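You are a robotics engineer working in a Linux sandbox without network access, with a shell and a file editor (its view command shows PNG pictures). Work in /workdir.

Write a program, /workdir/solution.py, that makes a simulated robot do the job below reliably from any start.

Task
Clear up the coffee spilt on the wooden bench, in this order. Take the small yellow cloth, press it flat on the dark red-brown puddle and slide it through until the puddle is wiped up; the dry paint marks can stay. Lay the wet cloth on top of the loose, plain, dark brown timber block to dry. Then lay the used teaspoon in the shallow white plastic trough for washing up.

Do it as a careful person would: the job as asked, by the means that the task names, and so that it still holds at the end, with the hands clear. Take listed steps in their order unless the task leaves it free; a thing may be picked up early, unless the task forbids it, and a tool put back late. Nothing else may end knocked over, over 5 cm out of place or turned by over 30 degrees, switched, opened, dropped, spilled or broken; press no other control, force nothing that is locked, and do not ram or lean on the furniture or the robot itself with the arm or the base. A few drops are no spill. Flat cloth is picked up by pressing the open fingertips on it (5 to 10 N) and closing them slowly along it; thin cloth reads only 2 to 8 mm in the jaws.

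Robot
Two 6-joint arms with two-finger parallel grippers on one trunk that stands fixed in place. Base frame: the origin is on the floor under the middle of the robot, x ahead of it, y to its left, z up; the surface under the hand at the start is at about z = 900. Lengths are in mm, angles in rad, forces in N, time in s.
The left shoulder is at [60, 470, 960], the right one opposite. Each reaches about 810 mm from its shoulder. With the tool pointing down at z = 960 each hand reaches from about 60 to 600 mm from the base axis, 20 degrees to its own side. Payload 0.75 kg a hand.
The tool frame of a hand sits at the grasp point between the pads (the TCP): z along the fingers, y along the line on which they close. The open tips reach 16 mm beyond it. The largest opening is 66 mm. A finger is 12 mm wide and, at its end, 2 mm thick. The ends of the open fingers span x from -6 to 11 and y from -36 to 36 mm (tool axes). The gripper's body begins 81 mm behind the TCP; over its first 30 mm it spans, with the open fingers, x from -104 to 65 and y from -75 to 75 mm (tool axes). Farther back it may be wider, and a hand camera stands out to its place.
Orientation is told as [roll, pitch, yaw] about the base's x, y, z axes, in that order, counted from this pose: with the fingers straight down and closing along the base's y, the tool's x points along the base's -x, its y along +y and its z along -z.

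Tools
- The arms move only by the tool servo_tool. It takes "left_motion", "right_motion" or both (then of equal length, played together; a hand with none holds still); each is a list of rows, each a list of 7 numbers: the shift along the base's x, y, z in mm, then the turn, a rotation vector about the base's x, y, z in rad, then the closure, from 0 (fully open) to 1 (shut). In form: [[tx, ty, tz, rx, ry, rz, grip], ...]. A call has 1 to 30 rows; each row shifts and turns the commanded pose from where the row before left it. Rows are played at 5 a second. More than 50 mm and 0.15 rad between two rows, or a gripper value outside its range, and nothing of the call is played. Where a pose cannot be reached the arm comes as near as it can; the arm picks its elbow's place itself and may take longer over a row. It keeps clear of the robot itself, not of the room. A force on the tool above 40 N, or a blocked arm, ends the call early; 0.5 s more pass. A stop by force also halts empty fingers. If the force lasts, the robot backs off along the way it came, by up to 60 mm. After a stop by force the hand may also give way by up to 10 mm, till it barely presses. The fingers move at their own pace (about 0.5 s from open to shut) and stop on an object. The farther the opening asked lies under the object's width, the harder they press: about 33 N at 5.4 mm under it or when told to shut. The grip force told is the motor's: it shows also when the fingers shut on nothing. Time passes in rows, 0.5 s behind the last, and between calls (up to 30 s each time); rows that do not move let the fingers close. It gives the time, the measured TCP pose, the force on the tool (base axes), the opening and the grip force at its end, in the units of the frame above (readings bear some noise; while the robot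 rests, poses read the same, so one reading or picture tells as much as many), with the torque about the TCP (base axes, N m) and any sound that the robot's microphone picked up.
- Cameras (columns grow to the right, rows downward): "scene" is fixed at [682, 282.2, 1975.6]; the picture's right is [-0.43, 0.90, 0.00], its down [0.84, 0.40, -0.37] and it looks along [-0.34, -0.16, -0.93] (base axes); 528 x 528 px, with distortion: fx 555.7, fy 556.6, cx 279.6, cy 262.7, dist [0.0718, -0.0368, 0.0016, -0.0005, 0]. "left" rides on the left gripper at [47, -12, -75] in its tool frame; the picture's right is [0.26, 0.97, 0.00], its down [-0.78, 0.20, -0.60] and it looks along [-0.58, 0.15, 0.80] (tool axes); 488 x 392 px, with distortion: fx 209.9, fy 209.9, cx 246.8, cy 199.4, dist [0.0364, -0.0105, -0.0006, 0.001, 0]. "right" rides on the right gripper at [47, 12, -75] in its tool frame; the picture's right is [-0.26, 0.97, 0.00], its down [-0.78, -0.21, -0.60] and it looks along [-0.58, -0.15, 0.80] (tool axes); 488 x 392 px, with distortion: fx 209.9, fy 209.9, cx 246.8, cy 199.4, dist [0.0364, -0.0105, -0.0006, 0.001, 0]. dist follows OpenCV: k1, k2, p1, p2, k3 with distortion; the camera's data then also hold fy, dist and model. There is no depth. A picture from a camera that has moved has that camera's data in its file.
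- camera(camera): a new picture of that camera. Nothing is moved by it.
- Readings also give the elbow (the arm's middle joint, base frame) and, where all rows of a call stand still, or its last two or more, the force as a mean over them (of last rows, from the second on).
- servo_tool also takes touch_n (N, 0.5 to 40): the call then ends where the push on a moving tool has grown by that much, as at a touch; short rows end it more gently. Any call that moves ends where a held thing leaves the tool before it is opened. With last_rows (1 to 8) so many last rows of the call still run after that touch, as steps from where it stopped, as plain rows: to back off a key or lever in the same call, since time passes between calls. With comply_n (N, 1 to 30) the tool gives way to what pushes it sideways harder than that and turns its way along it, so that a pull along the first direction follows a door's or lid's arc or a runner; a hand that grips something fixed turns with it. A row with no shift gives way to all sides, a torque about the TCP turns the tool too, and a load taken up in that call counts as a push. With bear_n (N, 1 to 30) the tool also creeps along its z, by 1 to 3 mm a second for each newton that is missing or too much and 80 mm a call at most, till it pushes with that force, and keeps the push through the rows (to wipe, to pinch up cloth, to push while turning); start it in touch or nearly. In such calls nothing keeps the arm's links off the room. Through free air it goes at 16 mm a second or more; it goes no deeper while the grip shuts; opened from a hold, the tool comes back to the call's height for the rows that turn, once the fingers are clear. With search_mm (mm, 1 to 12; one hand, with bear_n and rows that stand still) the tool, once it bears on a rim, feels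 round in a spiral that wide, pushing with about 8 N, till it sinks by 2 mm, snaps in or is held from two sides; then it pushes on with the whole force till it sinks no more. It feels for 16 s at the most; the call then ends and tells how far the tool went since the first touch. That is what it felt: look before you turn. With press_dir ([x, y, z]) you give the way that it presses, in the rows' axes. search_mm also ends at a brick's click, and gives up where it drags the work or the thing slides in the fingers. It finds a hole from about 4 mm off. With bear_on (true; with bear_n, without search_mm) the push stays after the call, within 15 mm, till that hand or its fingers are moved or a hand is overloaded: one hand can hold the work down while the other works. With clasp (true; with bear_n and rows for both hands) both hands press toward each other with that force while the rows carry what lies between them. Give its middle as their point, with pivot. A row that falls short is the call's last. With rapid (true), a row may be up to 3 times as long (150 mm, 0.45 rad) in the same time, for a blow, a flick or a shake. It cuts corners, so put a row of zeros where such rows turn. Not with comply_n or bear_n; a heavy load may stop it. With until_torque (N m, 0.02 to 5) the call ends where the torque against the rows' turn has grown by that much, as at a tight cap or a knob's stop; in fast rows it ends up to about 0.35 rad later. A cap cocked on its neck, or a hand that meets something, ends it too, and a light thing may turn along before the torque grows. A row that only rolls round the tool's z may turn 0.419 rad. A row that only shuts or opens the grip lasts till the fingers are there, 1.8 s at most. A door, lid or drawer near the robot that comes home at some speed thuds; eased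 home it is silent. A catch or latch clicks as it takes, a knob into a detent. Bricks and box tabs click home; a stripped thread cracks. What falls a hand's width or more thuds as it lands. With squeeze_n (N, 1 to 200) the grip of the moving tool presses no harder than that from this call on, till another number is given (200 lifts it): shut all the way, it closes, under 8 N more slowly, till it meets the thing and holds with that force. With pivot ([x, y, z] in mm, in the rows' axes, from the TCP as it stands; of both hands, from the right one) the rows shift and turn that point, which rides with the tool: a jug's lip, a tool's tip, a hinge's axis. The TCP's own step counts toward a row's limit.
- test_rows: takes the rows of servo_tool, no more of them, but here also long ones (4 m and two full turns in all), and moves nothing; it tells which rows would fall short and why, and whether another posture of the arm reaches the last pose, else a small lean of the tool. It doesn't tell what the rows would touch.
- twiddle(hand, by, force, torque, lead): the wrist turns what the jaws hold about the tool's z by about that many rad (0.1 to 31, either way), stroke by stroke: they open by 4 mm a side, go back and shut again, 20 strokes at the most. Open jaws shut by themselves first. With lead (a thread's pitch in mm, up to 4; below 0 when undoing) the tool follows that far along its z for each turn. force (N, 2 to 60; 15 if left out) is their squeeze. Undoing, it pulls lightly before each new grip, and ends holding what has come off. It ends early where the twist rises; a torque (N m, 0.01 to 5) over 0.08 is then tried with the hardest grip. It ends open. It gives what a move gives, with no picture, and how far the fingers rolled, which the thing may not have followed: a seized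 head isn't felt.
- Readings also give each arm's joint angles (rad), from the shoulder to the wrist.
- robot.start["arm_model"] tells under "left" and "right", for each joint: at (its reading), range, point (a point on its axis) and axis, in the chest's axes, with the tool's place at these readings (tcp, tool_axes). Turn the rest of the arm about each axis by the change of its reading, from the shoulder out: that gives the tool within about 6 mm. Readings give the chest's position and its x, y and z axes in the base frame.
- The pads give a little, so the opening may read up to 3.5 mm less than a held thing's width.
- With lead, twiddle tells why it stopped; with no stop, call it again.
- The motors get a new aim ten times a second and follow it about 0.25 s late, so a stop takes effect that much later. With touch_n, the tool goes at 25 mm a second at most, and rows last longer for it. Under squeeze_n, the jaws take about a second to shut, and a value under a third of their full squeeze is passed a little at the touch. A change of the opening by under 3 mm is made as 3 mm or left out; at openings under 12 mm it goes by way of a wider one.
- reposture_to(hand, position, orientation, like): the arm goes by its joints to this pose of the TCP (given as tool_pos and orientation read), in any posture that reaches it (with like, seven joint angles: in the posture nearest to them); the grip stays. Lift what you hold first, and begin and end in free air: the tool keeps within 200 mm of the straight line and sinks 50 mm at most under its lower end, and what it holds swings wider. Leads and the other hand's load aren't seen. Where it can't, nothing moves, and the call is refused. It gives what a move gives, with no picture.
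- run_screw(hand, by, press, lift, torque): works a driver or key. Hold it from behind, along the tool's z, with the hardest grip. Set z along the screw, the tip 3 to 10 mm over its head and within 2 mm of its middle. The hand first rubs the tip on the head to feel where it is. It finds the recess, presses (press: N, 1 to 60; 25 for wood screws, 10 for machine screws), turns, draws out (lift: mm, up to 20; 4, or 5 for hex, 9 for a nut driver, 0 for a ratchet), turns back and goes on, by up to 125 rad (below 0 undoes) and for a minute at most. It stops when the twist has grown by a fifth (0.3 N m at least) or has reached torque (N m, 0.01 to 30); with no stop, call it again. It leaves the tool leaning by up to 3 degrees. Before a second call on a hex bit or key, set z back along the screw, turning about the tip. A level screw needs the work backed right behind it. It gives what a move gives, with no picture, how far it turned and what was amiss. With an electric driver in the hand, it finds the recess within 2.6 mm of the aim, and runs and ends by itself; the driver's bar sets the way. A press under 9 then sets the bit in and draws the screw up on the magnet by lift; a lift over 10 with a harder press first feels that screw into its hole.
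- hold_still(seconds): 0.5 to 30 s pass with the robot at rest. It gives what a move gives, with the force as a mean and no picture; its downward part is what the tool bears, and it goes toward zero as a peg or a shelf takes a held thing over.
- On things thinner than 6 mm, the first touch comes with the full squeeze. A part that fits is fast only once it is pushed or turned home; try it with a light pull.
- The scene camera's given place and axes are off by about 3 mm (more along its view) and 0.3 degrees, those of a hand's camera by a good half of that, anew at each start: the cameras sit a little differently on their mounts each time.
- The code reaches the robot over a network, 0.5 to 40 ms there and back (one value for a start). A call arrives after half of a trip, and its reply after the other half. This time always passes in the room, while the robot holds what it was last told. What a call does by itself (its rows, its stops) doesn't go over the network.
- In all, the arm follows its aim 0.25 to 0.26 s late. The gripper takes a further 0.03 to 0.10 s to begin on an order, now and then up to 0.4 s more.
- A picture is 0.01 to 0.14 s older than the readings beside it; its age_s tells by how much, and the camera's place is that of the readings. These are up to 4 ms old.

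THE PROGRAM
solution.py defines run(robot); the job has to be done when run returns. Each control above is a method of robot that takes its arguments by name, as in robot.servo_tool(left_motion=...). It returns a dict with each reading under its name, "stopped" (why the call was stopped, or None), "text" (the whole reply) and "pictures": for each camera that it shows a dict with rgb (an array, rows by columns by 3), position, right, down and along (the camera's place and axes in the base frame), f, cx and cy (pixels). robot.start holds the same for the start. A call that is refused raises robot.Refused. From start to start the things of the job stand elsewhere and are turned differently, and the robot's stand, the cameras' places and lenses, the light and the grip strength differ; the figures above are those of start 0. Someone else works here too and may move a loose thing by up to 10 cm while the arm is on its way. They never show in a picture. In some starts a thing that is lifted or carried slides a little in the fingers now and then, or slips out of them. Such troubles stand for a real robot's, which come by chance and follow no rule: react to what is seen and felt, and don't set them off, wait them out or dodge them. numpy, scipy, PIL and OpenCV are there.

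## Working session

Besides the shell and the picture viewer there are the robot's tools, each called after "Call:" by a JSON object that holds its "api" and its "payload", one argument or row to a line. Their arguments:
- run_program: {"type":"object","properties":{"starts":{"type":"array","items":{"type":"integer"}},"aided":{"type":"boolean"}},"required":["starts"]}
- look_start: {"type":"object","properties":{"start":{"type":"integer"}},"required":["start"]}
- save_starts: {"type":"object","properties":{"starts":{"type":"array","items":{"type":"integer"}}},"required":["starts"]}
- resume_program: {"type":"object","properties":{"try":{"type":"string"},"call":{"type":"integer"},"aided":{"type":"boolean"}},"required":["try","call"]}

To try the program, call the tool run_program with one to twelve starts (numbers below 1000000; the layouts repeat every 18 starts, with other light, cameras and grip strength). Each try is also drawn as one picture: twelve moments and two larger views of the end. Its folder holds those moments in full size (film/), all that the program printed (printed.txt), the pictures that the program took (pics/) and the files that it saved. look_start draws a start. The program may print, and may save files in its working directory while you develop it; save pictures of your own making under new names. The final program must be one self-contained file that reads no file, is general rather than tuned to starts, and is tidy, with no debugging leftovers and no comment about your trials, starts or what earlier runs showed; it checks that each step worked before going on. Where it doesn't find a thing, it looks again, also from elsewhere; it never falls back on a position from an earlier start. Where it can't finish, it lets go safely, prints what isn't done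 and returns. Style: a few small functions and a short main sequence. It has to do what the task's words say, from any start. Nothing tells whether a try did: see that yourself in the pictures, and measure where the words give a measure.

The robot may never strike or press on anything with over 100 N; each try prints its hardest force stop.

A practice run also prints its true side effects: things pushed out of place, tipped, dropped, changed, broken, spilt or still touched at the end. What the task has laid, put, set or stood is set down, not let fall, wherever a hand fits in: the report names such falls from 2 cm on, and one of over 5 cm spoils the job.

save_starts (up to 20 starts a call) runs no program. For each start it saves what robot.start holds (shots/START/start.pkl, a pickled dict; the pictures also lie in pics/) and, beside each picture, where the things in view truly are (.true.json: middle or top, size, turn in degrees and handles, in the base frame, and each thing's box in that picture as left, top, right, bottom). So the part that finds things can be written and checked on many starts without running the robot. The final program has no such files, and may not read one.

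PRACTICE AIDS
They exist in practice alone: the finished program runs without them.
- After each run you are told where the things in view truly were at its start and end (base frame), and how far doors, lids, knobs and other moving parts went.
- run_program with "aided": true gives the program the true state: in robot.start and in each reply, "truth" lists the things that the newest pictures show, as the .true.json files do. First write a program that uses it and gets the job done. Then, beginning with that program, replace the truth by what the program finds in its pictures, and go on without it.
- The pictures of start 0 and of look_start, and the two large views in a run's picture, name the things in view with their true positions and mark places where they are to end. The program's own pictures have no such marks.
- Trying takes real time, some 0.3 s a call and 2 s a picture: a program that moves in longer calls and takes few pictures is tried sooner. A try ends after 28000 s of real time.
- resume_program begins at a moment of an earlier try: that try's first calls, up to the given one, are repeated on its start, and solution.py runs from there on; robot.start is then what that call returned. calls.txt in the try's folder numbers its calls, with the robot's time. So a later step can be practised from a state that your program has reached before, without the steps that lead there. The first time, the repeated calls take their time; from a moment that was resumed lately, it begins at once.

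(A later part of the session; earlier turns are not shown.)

View /workdir/dev/o.png

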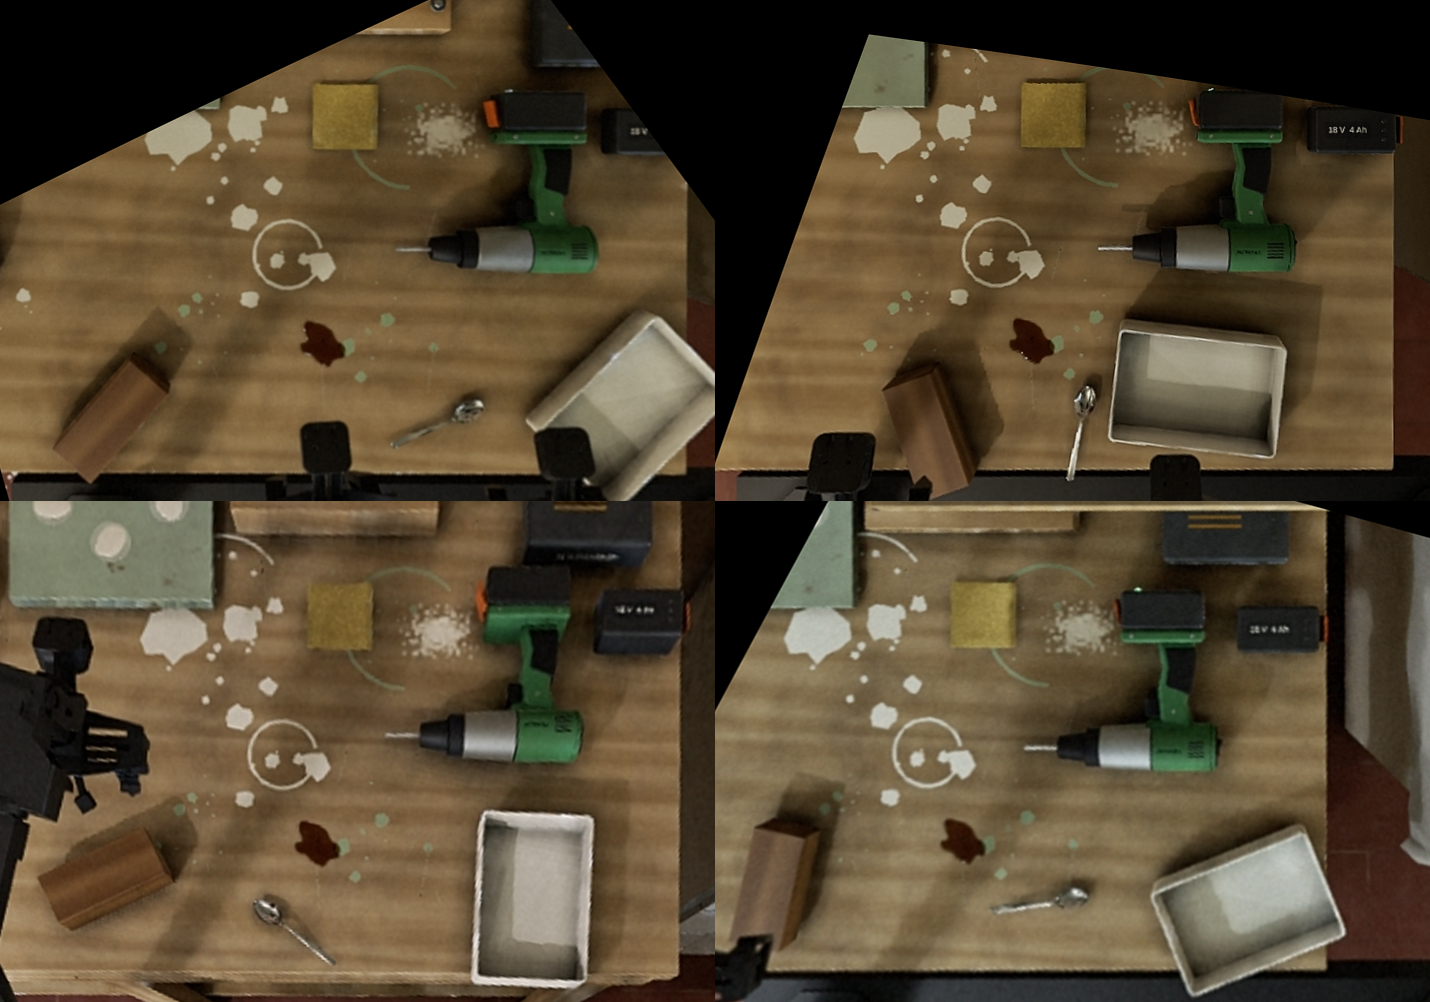

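```bash
cd /workdir; cat > dev/explib.py <<'EOF'
import numpy as np, cv2, pickle, json
from scipy.spatial.transform import Rotation as Rot
np.set_printoptions(precision=1,suppress=True,linewidth=200)
DOWN=np.diag([-1.,1.,-1.])
def rot_of(rpy): return Rot.from_euler('xyz',rpy).as_matrix()@DOWN
def rpy_of(R): return Rot.from_matrix(R@DOWN).as_euler('xyz')
def tool(yaw,tilt=0,roll=0): return rot_of([roll,-tilt,yaw])
class Arm:
    def __init__(s,robot,h):
        s.robot,s.h,s.r=robot,h,robot.start
        s.grip=1-s.r[h+'_width']/66 if s.r[h+'_width']>12 else 1.0
        s.grip=min(1,max(0,s.grip))
    @property
    def pos(s): return np.array(s.r[s.h+'_tool_pos'],float)
    @property
    def R(s): return rot_of(s.r[s.h+'_orientation'])
    def show(s,tag=''):
        r,h=s.r,s.h
        print(tag,'t',r['t'],'pos',s.pos,'rpy',np.degrees(r[h+'_orientation']),'F',r[h+'_wrist_force'],'w',r[h+'_width'],'g',r[h+'_grasp_force'],'STOP '+str(r['stopped']) if r['stopped'] else '')
    def rows(s,rows,tag='',**k):
        s.r=s.robot.servo_tool(**{s.h+'_motion':[[float(v) for v in r] for r in rows]},**k); s.show(tag); return s.r
    def by(s,d,w=(0,0,0),step=30,n=None,tag='',**k):
        d=np.array(d,float);w=np.array(w,float)
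        n=n or int(max(1,np.ceil(np.linalg.norm(d)/step),np.ceil(np.linalg.norm(w)/0.12)))
        return s.rows([[*(d/n),*(w/n),s.grip]]*n,tag,**k)
    def go(s,p,R=None,tag='go',**k):
        w=Rot.from_matrix(R@s.R.T).as_rotvec() if R is not None else (0,0,0)
        return s.by(np.array(p)-s.pos,w,tag=tag,**k)
    def jaws(s,g,n=1,tag='jaws',**k):
        gs=np.linspace(s.grip,g,n+1)[1:]; s.grip=g
        return s.rows([[0,0,0,0,0,0,x] for x in gs],tag,**k)
def snap(robot,*cams):
    out=[]
    for c in cams:
        r=robot.camera(camera=c); out.append(r['pictures'][c])
    for t in (r.get('truth') or []):
        if isinstance(t,dict) and t['name'] in('tack cloth',): print('   truth',t)
    return out
def thing(r,name):
    T=r['truth']; T=T['things'] if isinstance(T,dict) else T
    return [t for t in T if t['name']==name and 'centre' in t][0]
EOF
cat > dev/e1.py <<'EOF'
def run(robot):
    print(type(robot.start['truth']), str(robot.start['truth'])[:300])
    L=Arm(robot,'left'); L.show()
    c=np.array(thing(robot.start,'tack cloth')['centre'])
    yaw=np.arctan2(c[1]-470,c[0]-60); u=np.array([np.cos(yaw),np.sin(yaw),0])
    R=tool(yaw,np.radians(48))
    w=Rot.from_matrix(R@L.R.T).as_rotvec()
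    r=robot.test_rows(left_motion=[[*map(float,c+[0,0,10]-L.pos),*map(float,w),0]]); print({k:v for k,v in r.items() if k!='pictures'})
    r=L.go(c-u*60+[0,0,90],R); print(r['text'], list(r.keys()), list(r['pictures']))
    print('target',c-u*60+[0,0,90],np.degrees(rpy_of(R)))
    L.by([0,0,0],tag='zero')
    L.by([0,0,0],n=3,tag='zero')
    L.go(c-u*60+[0,0,90],R)
    snap(robot,'left','scene')
    L.go(c-u*22+[0,0,45],R)
    print('target',c-u*22+[0,0,45])
    snap(robot,'left')
    r=L.by([0,0,-50],step=4,touch_n=4,tag='touch'); print(r['text'])
    r=L.by([0,0,0],n=5,bear_n=7,press_dir=[0,0,-1],tag='bear'); print(r['text'])
    snap(robot,'left')
    r=L.jaws(1,n=15,bear_n=7,press_dir=[0,0,-1]); print(r['text'])
    snap(robot,'left')
    L.by(-u*20+[0,0,40],step=8)
    snap(robot,'left','scene')
    L.by(-u*100+[0,0,100],step=15)
    snap(robot,'left','right','scene')
EOF
cat dev/explib.py dev/e1.py > solution.py
```

```text
(no output)
```

Call:
{"api": "run_program", "payload": {
  "starts": [0],
  "aided": true
}}

```text
start 0: the program ran to its end; ended at 23 s after 21 calls; force stops 0; side effects: tack cloth is still touched; tack cloth was laid on the spill, not wiped over it; picture: runs/002_start0/film.png
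truly, at the start (base frame, mm): tack cloth middle [721.0, 122.0, 902.0], its own corners [[766.0, 164.0, 901.0], [762.0, 166.0, 902.0], [762.0, 163.0, 903.0], [765.0, 162.0, 904.0]], 28% lying open; dark timber offcut middle [308.0, 440.0, 922.0], turned 139.0 degrees; teaspoon middle [291.0, -9.0, 907.0], turned -64.0 degrees; paste trough top [324.0, -263.0, 904.0], turned -45.0 degrees; paste trough middle [324.0, -263.0, 925.0], turned -45.0 degrees; green cordless driver chuck middle [540.0, -25.0, 932.0], turned to 0.0 degrees (shut 0.0, open 360.0); green cordless driver middle [604.0, -128.0, 932.0], turned 90.0 degrees; green cordless driver trigger middle [595.0, -120.0, 932.0], slid to -0.0 (shut 0.0, open 9.0)
truly, at the end (base frame, mm): tack cloth middle [621.0, 172.0, 954.0], its own corners [[681.0, 155.0, 901.0], [680.0, 158.0, 902.0], [604.0, 189.0, 928.0], [629.0, 194.0, 946.0]], 16% lying open; dark timber offcut middle [308.0, 440.0, 922.0], turned 139.0 degrees; teaspoon middle [291.0, -9.0, 907.0], turned -64.0 degrees; paste trough top [324.0, -263.0, 904.0], turned -45.0 degrees; green cordless driver chuck middle [540.0, -25.0, 932.0], turned to 0.0 degrees (shut 0.0, open 360.0); paste trough middle [324.0, -263.0, 925.0], turned -45.0 degrees; left brass screw middle [870.0, 200.0, 956.0], slid to 0.0 (shut 0.0, open 25.0); second brass screw middle [870.0, 150.0, 956.0], slid to 0.0 (shut 0.0, open 25.0); third brass screw middle [870.0, 100.0, 956.0], slid to 0.0 (shut 0.0, open 25.0); battery release latch middle [724.0, -74.0, 932.0], turned to -0.0 degrees (shut 0.0, open 13.0); green cordless driver trigger middle [595.0, -120.0, 932.0], slid to -0.0 (shut 0.0, open 9.0); rusty screw middle [870.0, 50.0, 931.0], slid to 25.0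 (shut 0.0, open 25.0); green cordless driver middle [604.0, -128.0, 932.0], turned 90.0 degrees; tool battery middle [726.0, -135.0, 932.0], turned 90.0 degrees; filled door panel middle [840.0, 435.0, 909.0], turned -90.0 degrees
truly, parts that move: green cordless driver chuck turns from 0 (shut) to 360 (open) degrees: 0 at the start, 0 to 0 on the way, 0 at the end; green cordless driver trigger slides from 0 (shut) to 9 (open) mm: -0 at the start, -0 to -0 on the way, -0 at the end; second brass screw slides from 0 (shut) to 25 (open) mm: 0 at the start, 0 to 0 on the way, 0 at the end; third brass screw slides from 0 (shut) to 25 (open) mm: 0 at the start, 0 to 0 on the way, 0 at the end; left brass screw slides from 0 (shut) to 25 (open) mm: 0 at the start, 0 to 0 on the way, 0 at the end; battery release latch turns from 0 (shut) to 13 (open) degrees: -0 at the start, -0 to -0 on the way, -0 at the end; rusty screw slides from 0 (shut) to 25 (open) mm: 25 at the start, 25 to 25 on the way, 25 at the end
ol's z of: [2.967, -2.967]
chest position: [-0.0, 0.1, 960.0]
chest axes: [[1.0, 0.0, 0.0], [0.0, 1.0, 0.0], [0.0, 0.0, 1.0]]
   truth {'name': 'tack cloth', 'centre': [721.0, 122.0, 902.0], 'corners': [[675.0, 76.0, 902.0], [764.0, 74.0, 902.0], [766.0, 164.0, 901.0], [675.0, 165.0, 906.0]], 'top_z': 907.0, 'own_corners': [[766.0, 164.0, 901.0], [762.0, 166.0, 902.0], [762.0, 163.0, 903.0], [765.0, 162.0, 904.0]], 'lies_open': 0.28}
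jaws t 18.8 pos [705.5 129.4 914.2] rpy [  0.4 -50.1 -27.8] F [4.9, -2.5, 12.0] w 2.0 g 6.1 
t: 18.8
left_tool_pos: [705.5, 129.4, 914.2]
left_orientation: [0.007, -0.874, -0.485]
left_wrist_force: [4.9, -2.5, 12.0]
left_mean force: [3.3, -0.8, 9.8]
left_wrist_torque: [0.03, 0.12, 0.01]
left_width: 2.0
left_grasp_force: 6.1
left_joint angles: [0.489, 0.956, 0.0, 0.754, -0.019, 0.557, 0.017]
left_elbow: [307.1, 339.1, 1084.1]
right_tool_pos: [284.9, -54.9, 1099.6]
right_orientation: [-0.01, 0.01, 0.002]
right_wrist_force: [3.1, 5.2, 3.6]
right_mean force: [1.48, 2.94, 2.34]
right_wrist_torque: [-0.14, 0.04, 0.02]
right_width: 66.0
right_grasp_force: 0.0
right_joint angles: [1.073, 0.485, 0.0, 0.74, 0.005, 1.93, 1.072]
right_elbow: [152.0, -300.9, 1198.0]
left joints allow a turn about the tool's z of: [2.967, -2.967]
chest position: [-0.3, 0.1, 960.0]
chest axes: [[1.0, 0.0, 0.0003], [0.0, 1.0, 0.0], [-0.0003, 0.0, 1.0]]
   truth {'name': 'tack cloth', 'centre': [721.0, 118.0, 904.0], 'corners': [[759.0, 68.0, 908.0], [765.0, 156.0, 901.0], [677.0, 159.0, 901.0], [676.0, 100.0, 911.0]], 'top_z': 926.0, 'own_corners': [[765.0, 156.0, 901.0], [760.0, 158.0, 902.0], [759.0, 157.0, 903.0], [758.0, 152.0, 904.0]], 'lies_open': 0.23}
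 t 20.5 pos [685.5 139.6 914.9] rpy [  0.3 -47.1 -27.7] F [23.9, -12.3, -1.2] w 2.0 g 6.7 
   truth {'name': 'tack cloth', 'centre': [701.0, 128.0, 904.0], 'corners': [[739.0, 78.0, 911.0], [747.0, 165.0, 901.0], [658.0, 170.0, 901.0], [656.0, 110.0, 910.0]], 'top_z': 926.0, 'own_corners': [[747.0, 165.0, 901.0], [742.0, 167.0, 902.0], [740.0, 166.0, 903.0], [740.0, 162.0, 904.0]], 'lies_open': 0.23}
 t 23.1 pos [ 600.8  183.5 1015.2] rpy [  0.2 -46.4 -27.6] F [17.4, -10.8, -0.8] w 2.0 g 6.7 
   truth {'name': 'tack cloth', 'centre': [621.0, 172.0, 954.0], 'corners': [[662.0, 135.0, 917.0], [680.0, 158.0, 902.0], [570.0, 210.0, 1004.0], [571.0, 202.0, 1007.0]], 'top_z': 1016.0, 'own_corners': [[681.0, 155.0, 901.0], [680.0, 158.0, 902.0], [604.0, 189.0, 928.0], [629.0, 194.0, 946.0]], 'lies_open': 0.16}
```

```bash
cd /workdir; ls runs/002_start0 runs/002_start0/*/; grep -v -E "^(right_|chest|left_)" runs/002_start0/printed.txt | cut -c1-700 | head -60; cat runs/002_start0/calls.txt | cut -c1-150
```

```text
runs/002_start0:
calls.txt
film
film.png
pics
printed.txt
solution.py

runs/002_start0/film/:
00_0s.png
01_5s.png
02_5s.png
03_6s.png
04_6s.png
05_19s.png
06_19s.png
07_21s.png
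08_21s.png
09_23s.png
10_23s.png
11_23s.png

runs/002_start0/pics/:
000_left.json
000_left.png
000_right.json
000_right.png
000_scene.json
000_scene.png
007_left.json
007_left.png
008_scene.json
008_scene.png
010_left.json
010_left.png
013_left.json
013_left.png
016_left.json
016_left.png
018_left.json
018_left.png
019_scene.json
019_scene.png
021_left.json
021_left.png
022_right.json
022_right.png
023_scene.json
023_scene.png
<class 'list'> [{'name': 'tack cloth', 'centre': [721.0, 122.0, 902.0], 'corners': [[675.0, 76.0, 902.0], [764.0, 74.0, 902.0], [766.0, 164.0, 901.0], [675.0, 165.0, 906.0]], 'top_z': 907.0, 'own_corners': [[766.0, 164.0, 901.0], [762.0, 166.0, 902.0], [762.0, 163.0, 903.0], [765.0, 162.0, 904.0]], 'lies_open': 0.
 t 0.0 pos [ 301.4  187.  1102.3] rpy [0.4 0.3 0. ] F [-0.5, 0.0, 0.2] w 66.0 g 0.1 
{'stopped': None, 'text': 'every row is in reach', 'every row is in reach': '', 'truth': [{'name': 'tack cloth', 'centre': [721.0, 122.0, 902.0], 'corners': [[675.0, 76.0, 902.0], [764.0, 74.0, 902.0], [766.0, 164.0, 901.0], [675.0, 165.0, 906.0]], 'top_z': 907.0, 'own_corners': [[766.0, 164.0, 901.0], [762.0, 166.0, 902.0], [762.0, 163.0, 903.0], [765.0, 162.0, 904.0]], 'lies_open': 0.28}, {'name': 'dark timber offcut', 'centre': [308.0, 440.0, 922.0], 'size': [160.0, 70.0, 45.0], 'yaw': 139.0, 'tilt': 0, 'foot_top_z': [900.0, 945.0]}, {'name': 'teaspoon', 'centre': [291.0, -9.0, 907.0], 'size': [140.0, 29.0, 14.0], 'yaw': -64.0, 'tilt': 0, 'foot_top_z': [900.0, 914.0], 'handles': [[282.0, 
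go t 3.2 pos [662.9 154.2 984.8] rpy [ -0.7 -47.1 -27.9] F [-19.3, 9.6, -2.3] w 66.0 g 0.1 
t: 3.2
left joints allow a turn about the tool's z of: [2.967, -2.967]
target [667.9 150.  992. ] [ -0.  -48.  -27.8]
zero t 3.9 pos [663.7 153.6 984.7] rpy [ -0.8 -47.3 -27.8] F [-20.4, 9.4, -0.9] w 66.0 g 0.0 
zero t 5.0 pos [664.  153.6 984.9] rpy [ -0.9 -47.3 -27.8] F [-18.8, 8.0, -1.2] w 66.0 g 0.1 
go t 5.8 pos [670.1 151.8 994.3] rpy [  0.2 -48.2 -27.9] F [-23.2, 12.3, -3.5] w 66.0 g 0.2 
   truth {'name': 'tack cloth', 'centre': [721.0, 122.0, 902.0], 'corners': [[675.0, 76.0, 902.0], [764.0, 74.0, 902.0], [766.0, 164.0, 901.0], [675.0, 165.0, 906.0]], 'top_z': 907.0, 'own_corners': [[766.0, 164.0, 901.0], [762.0, 166.0, 902.0], [762.0, 163.0, 903.0], [765.0, 162.0, 904.0]], 'lies_open': 0.28}
go t 6.9 pos [698.7 131.  945.2] rpy [  0.  -48.1 -27.7] F [-27.2, 15.1, -4.4] w 66.0 g 0.0 
target [701.5 132.2 947. ]
   truth {'name': 'tack cloth', 'centre': [721.0, 122.0, 902.0], 'corners': [[675.0, 76.0, 902.0], [764.0, 74.0, 902.0], [766.0, 164.0, 901.0], [675.0, 165.0, 906.0]], 'top_z': 907.0, 'own_corners': [[766.0, 164.0, 901.0], [762.0, 166.0, 902.0], [762.0, 163.0, 903.0], [765.0, 162.0, 904.0]], 'lies_open': 0.28}
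touch t 8.3 pos [701.1 129.9 945. ] rpy [  0.  -47.8 -27.7] F [-11.0, 6.9, -0.9] w 66.0 g 0.0 STOP stopped in row 4 (left hand): the force on the tool changed by as much as was asked; the commanded pose now lies on the row's line, as far along as the tool got
t: 8.3
left joints allow a turn about the tool's z of: [2.967, -2.967]
stopped in row 4 (left hand): the force on the tool changed by as much as was asked; the commanded pose now lies on the row's line, as far along as the tool got
bear t 9.8 pos [702.  129.5 939.3] rpy [  0.3 -48.3 -27.9] F [1.7, -1.7, 5.5] w 66.0 g 0.1 
t: 9.8
left joints allow a turn about the tool's z of: [2.967, -2.967]
   truth {'name': 'tack cloth', 'centre': [721.0, 122.0, 902.0], 'corners': [[675.0, 76.0, 902.0], [764.0, 74.0, 902.0], [766.0, 164.0, 901.0], [675.0, 165.0, 906.0]], 'top_z': 907.0, 'own_corners': [[766.0, 164.0, 901.0], [762.0, 166.0, 902.0], [762.0, 163.0, 903.0], [765.0, 162.0, 904.0]], 'lies_open': 0.28}
jaws t 18.8 pos [705.5 129.4 914.2] rpy [  0.4 -50.1 -27.8] F [4.9, -2.5, 12.0] w 2.0 g 6.1 
t: 18.8
left joints allow a turn about the tool's z of: [2.967, -2.967]
   truth {'name': 'tack cloth', 'centre': [721.0, 118.0, 904.0], 'corners': [[759.0, 68.0, 908.0], [765.0, 156.0, 901.0], [677.0, 159.0, 901.0], [676.0, 100.0, 911.0]], 'top_z': 926.0, 'own_corners': [[765.0, 156.0, 901.0], [760.0, 158.0, 902.0], [759.0, 157.0, 903.0], [758.0, 152.0, 904.0]], 'lies_open': 0.23}
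 t 20.5 pos [685.5 139.6 914.9] rpy [  0.3 -47.1 -27.7] F [23.9, -12.3, -1.2] w 2.0 g 6.7 
   truth {'name': 'tack cloth', 'centre': [701.0, 128.0, 904.0], 'corners': [[739.0, 78.0, 911.0], [747.0, 165.0, 901.0], [658.0, 170.0, 901.0], [656.0, 110.0, 910.0]], 'top_z': 926.0, 'own_corners': [[747.0, 165.0, 901.0], [742.0, 167.0, 902.0], [740.0, 166.0, 903.0], [740.0, 162.0, 904.0]], 'lies_open': 0.23}
 t 23.1 pos [ 600.8  183.5 1015.2] rpy [  0.2 -46.4 -27.6] F [17.4, -10.8, -0.8] w 2.0 g 6.7 
   truth {'name': 'tack cloth', 'centre': [621.0, 172.0, 954.0], 'corners': [[662.0, 135.0, 917.0], [680.0, 158.0, 902.0], [570.0, 210.0, 1004.0], [571.0, 202.0, 1007.0]], 'top_z': 1016.0, 'own_corners': [[681.0, 155.0, 901.0], [680.0, 158.0, 902.0], [604.0, 189.0, 928.0], [629.0, 194.0, 946.0]], 'lies_open': 0.16}
1 0.0 s test_rows
2 3.2 s servo_tool
3 3.9 s servo_tool
4 5.0 s servo_tool
5 5.8 s servo_tool
6 5.8 s camera
7 5.8 s camera
8 6.9 s servo_tool
9 7.0 s camera
10 8.3 s servo_tool
11 9.8 s servo_tool
12 9.8 s camera
13 18.8 s servo_tool
14 18.8 s camera
15 20.5 s servo_tool
16 20.6 s camera
17 20.6 s camera
18 23.1 s servo_tool
19 23.1 s camera
20 23.2 s camera
21 23.2 s camera
```

View /workdir/runs/002_start0/film.png

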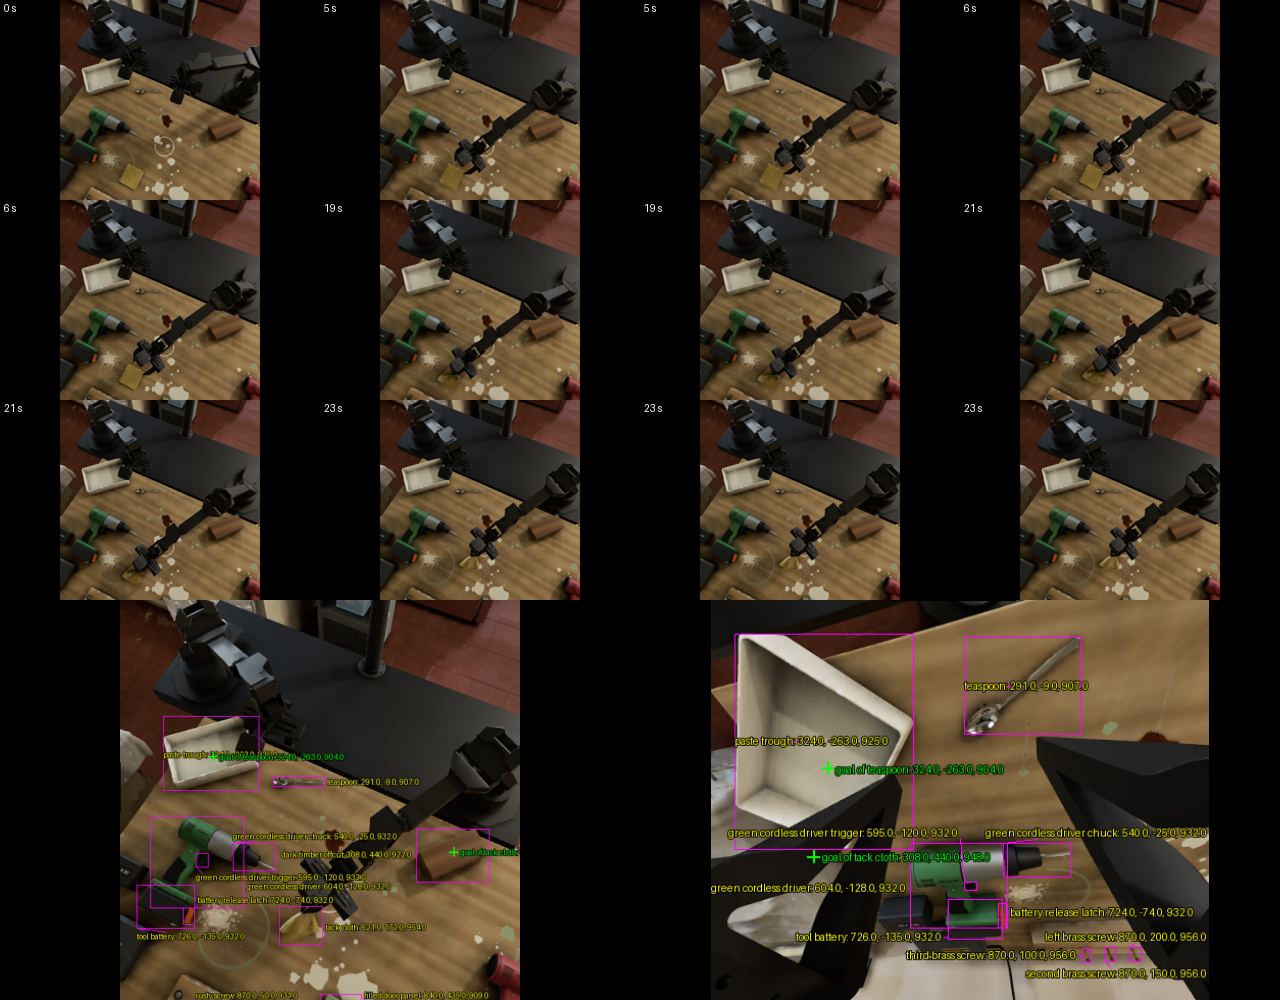

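```bash
cd /workdir; cat > dev/mont.py <<'EOF'
import sys,cv2,numpy as np,glob,os
# usage: mont.py run cols scale pattern...
run=sys.argv[1]; cols=int(sys.argv[2]); sc=float(sys.argv[3])
fs=[]
for p in sys.argv[4:]: fs+=sorted(glob.glob(f'/workdir/runs/{run}*/pics/{p}.png'))
ims=[]
for f in fs:
    im=cv2.imread(f); im=cv2.resize(im,None,fx=sc,fy=sc,interpolation=cv2.INTER_AREA if sc<1 else cv2.INTER_CUBIC)
    cv2.putText(im,f.split('/')[3].split('start')[1]+':'+os.path.basename(f)[:-4],(3,14),0,0.45,(0,255,255),1); ims.append(im)
H=max(i.shape[0] for i in ims);W=max(i.shape[1] for i in ims)
rows=-(-len(ims)//cols); out=np.zeros((rows*H,cols*W,3),np.uint8)
for k,i in enumerate(ims): out[k//cols*H:k//cols*H+i.shape[0],k%cols*W:k%cols*W+i.shape[1]]=i
cv2.imwrite('/workdir/dev/m.png',out); print(out.shape,len(ims))
EOF
python3 dev/mont.py 002 3 0.9 '007_left' '01*_left' '021_left'; grep -A12 "^go t 3.2" runs/002_start0/printed.txt | cut -c1-200; grep "^chest axes" runs/002_start0/printed.txt | cut -c1-700 | head -2
```

```text
(706, 1317, 3) 6
go t 3.2 pos [662.9 154.2 984.8] rpy [ -0.7 -47.1 -27.9] F [-19.3, 9.6, -2.3] w 66.0 g 0.1 
t: 3.2
left_tool_pos: [662.9, 154.2, 984.8]
left_orientation: [-0.012, -0.822, -0.487]
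left_wrist_force: [-19.3, 9.6, -2.3]
left_wrist_torque: [0.25, 0.3, -0.01]
left_width: 66.0
left_grasp_force: 0.1
left_joint angles: [0.476, 0.688, 0.0, 0.995, 0.033, 0.641, -0.035]
left_elbow: [269.9, 362.1, 1153.9]
right_tool_pos: [284.7, -54.9, 1099.9]
right_orientation: [-0.011, 0.009, 0.002]
right_wrist_force: [-1.4, -2.1, -1.3]
chest axes: [[1.0, 0.0, 0.0], [0.0, 1.0, 0.0], [0.0, 0.0, 1.0]] ['stopped', 'text', 't', 'left_tool_pos', 'left_orientation', 'left_wrist_force', 'left_wrist_torque', 'left_width', 'left_grasp_force', 'left_joint angles', 'left_elbow', 'right_tool_pos', 'right_orientation', 'right_wrist_force', 'right_wrist_torque', 'right_width', 'right_grasp_force', 'right_joint angles', 'right_elbow', "left joints allow a turn about the tool's z of", 'chest position', 'chest axes', 'truth', 'pictures'] []
chest axes: [[1.0, 0.0, 0.0], [0.0, 1.0, 0.0], [0.0, 0.0, 1.0]]
```

View /workdir/dev/m.png

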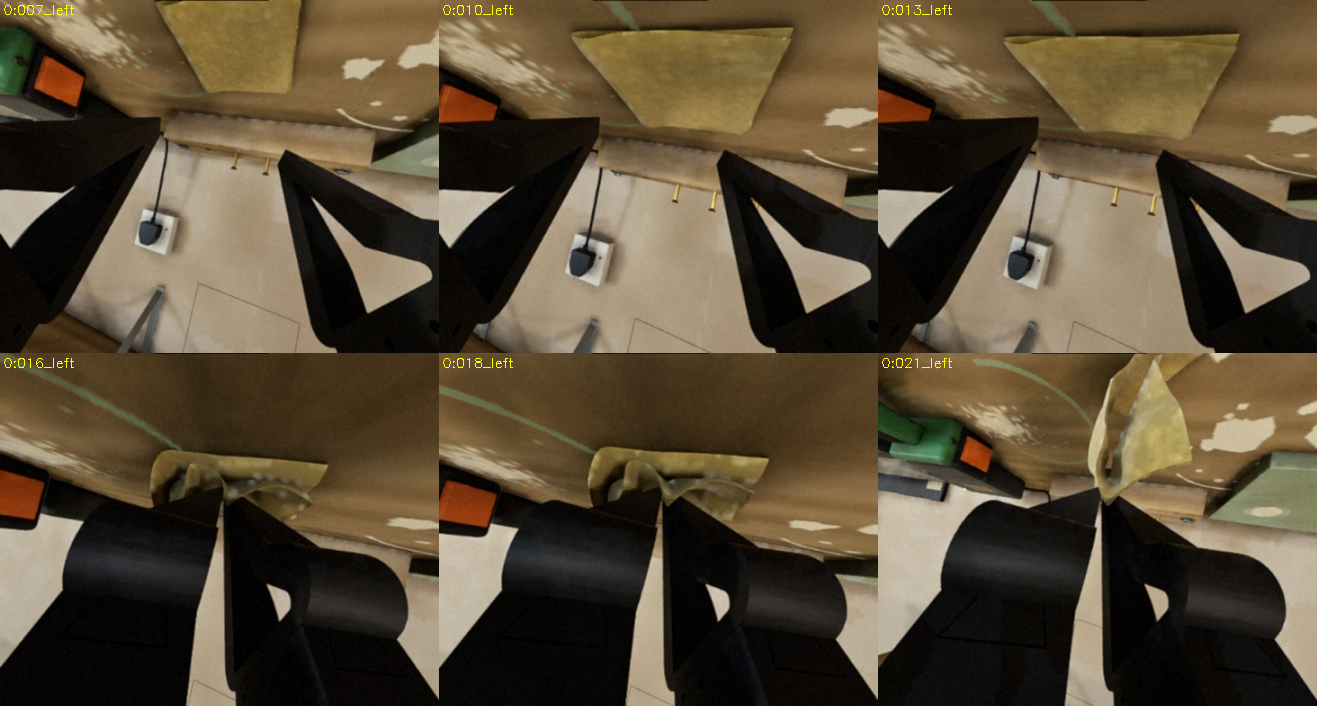

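```bash
cd /workdir; cat >> dev/explib.py <<'EOF'
def reach(A,p,R=None,tol=2.5,n=3,step=30,tag='reach'):
    for i in range(n):
        A.go(p,R,tag=tag,step=step)
        if np.linalg.norm(A.pos-p)<tol: break
def cl(robot,tag,*cams):
    for c in cams: r=robot.camera(camera=c)
    try:
        t=thing(r,'tack cloth'); print('  CLOTH',tag,t['centre'],'own',t['own_corners'],'top',t['top_z'],'open',t['lies_open']); return t
    except Exception as e: print('  CLOTH not seen',tag)
KEY={308:0,273:1,356:2,421:3,343:4,451:5,480:6,287:8,391:9,373:11,350:13,428:14,386:15,381:16,342:17}
def layout(robot):
    c=thing(robot.start,'dark timber offcut')['centre']
    if c[0]==498: return 7 if c[1]>400 else 10
    if c[0]==356 and c[1]<420: return 12
    return KEY.get(int(c[0]),-1)
EOF
cat > dev/e2.py <<'EOF'
def run(robot):
    L=Arm(robot,'left'); k=layout(robot)
    c=np.array(thing(robot.start,'tack cloth')['centre']); c[2]=900
    yaw=np.arctan2(c[1]-470,c[0]-60); u=np.array([np.cos(yaw),np.sin(yaw),0]); Z=np.array([0,0,1.])
    tilt=np.radians(44)
    if k==0:   # corner straddle
        yaw=np.radians(-40); tip=c+[-26,26,0]; F=6
    elif k==5: tip=c+[-16,16,0]; yaw=np.radians(-40); F=8
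    elif k==6: tip=c+[-8,4,0]; F=4; tilt=np.radians(47)
    elif k==7: tip=c+[-8,4,0]; F=4; tilt=np.radians(47)
    R=tool(yaw,tilt); off=R@np.array([8,0,16.])
    p=tip-off
    if k==7: L.grip=0.7
    L.go(p+Z*90-u*40,R); reach(L,p+Z*25,R); cl(robot,'above','left')
    L.by([0,0,-30],step=6,tag='down')
    L.by([0,0,0],n=10,bear_n=F,press_dir=[0,0,-1],tag='bear'); cl(robot,'pressed','left')
    if k in(0,5):
        L.jaws(1,n=15,bear_n=F,press_dir=[0,0,-1]); cl(robot,'shut','left')
        L.by([0,0,50],step=8); reach(L,L.pos*[1,1,0]+Z*1030-u*40,step=15,tol=10)
        cl(robot,'lift','left','scene')
        reach(L,np.array([420,150,1050.]),tool(yaw),tol=10,step=20)
        cl(robot,'carried','left','right','scene')
    else:
        for i in range(3):
            L.by(-u*60,n=8,bear_n=F,press_dir=[0,0,-1],tag='drag'); cl(robot,'drag','left')
        L.by([0,0,60],step=8); L.by([0,0,60]); L.by([-100,100,0]); cl(robot,'left','scene')
EOF
cat dev/explib.py dev/e2.py > solution.py
```

```text
(no output)
```

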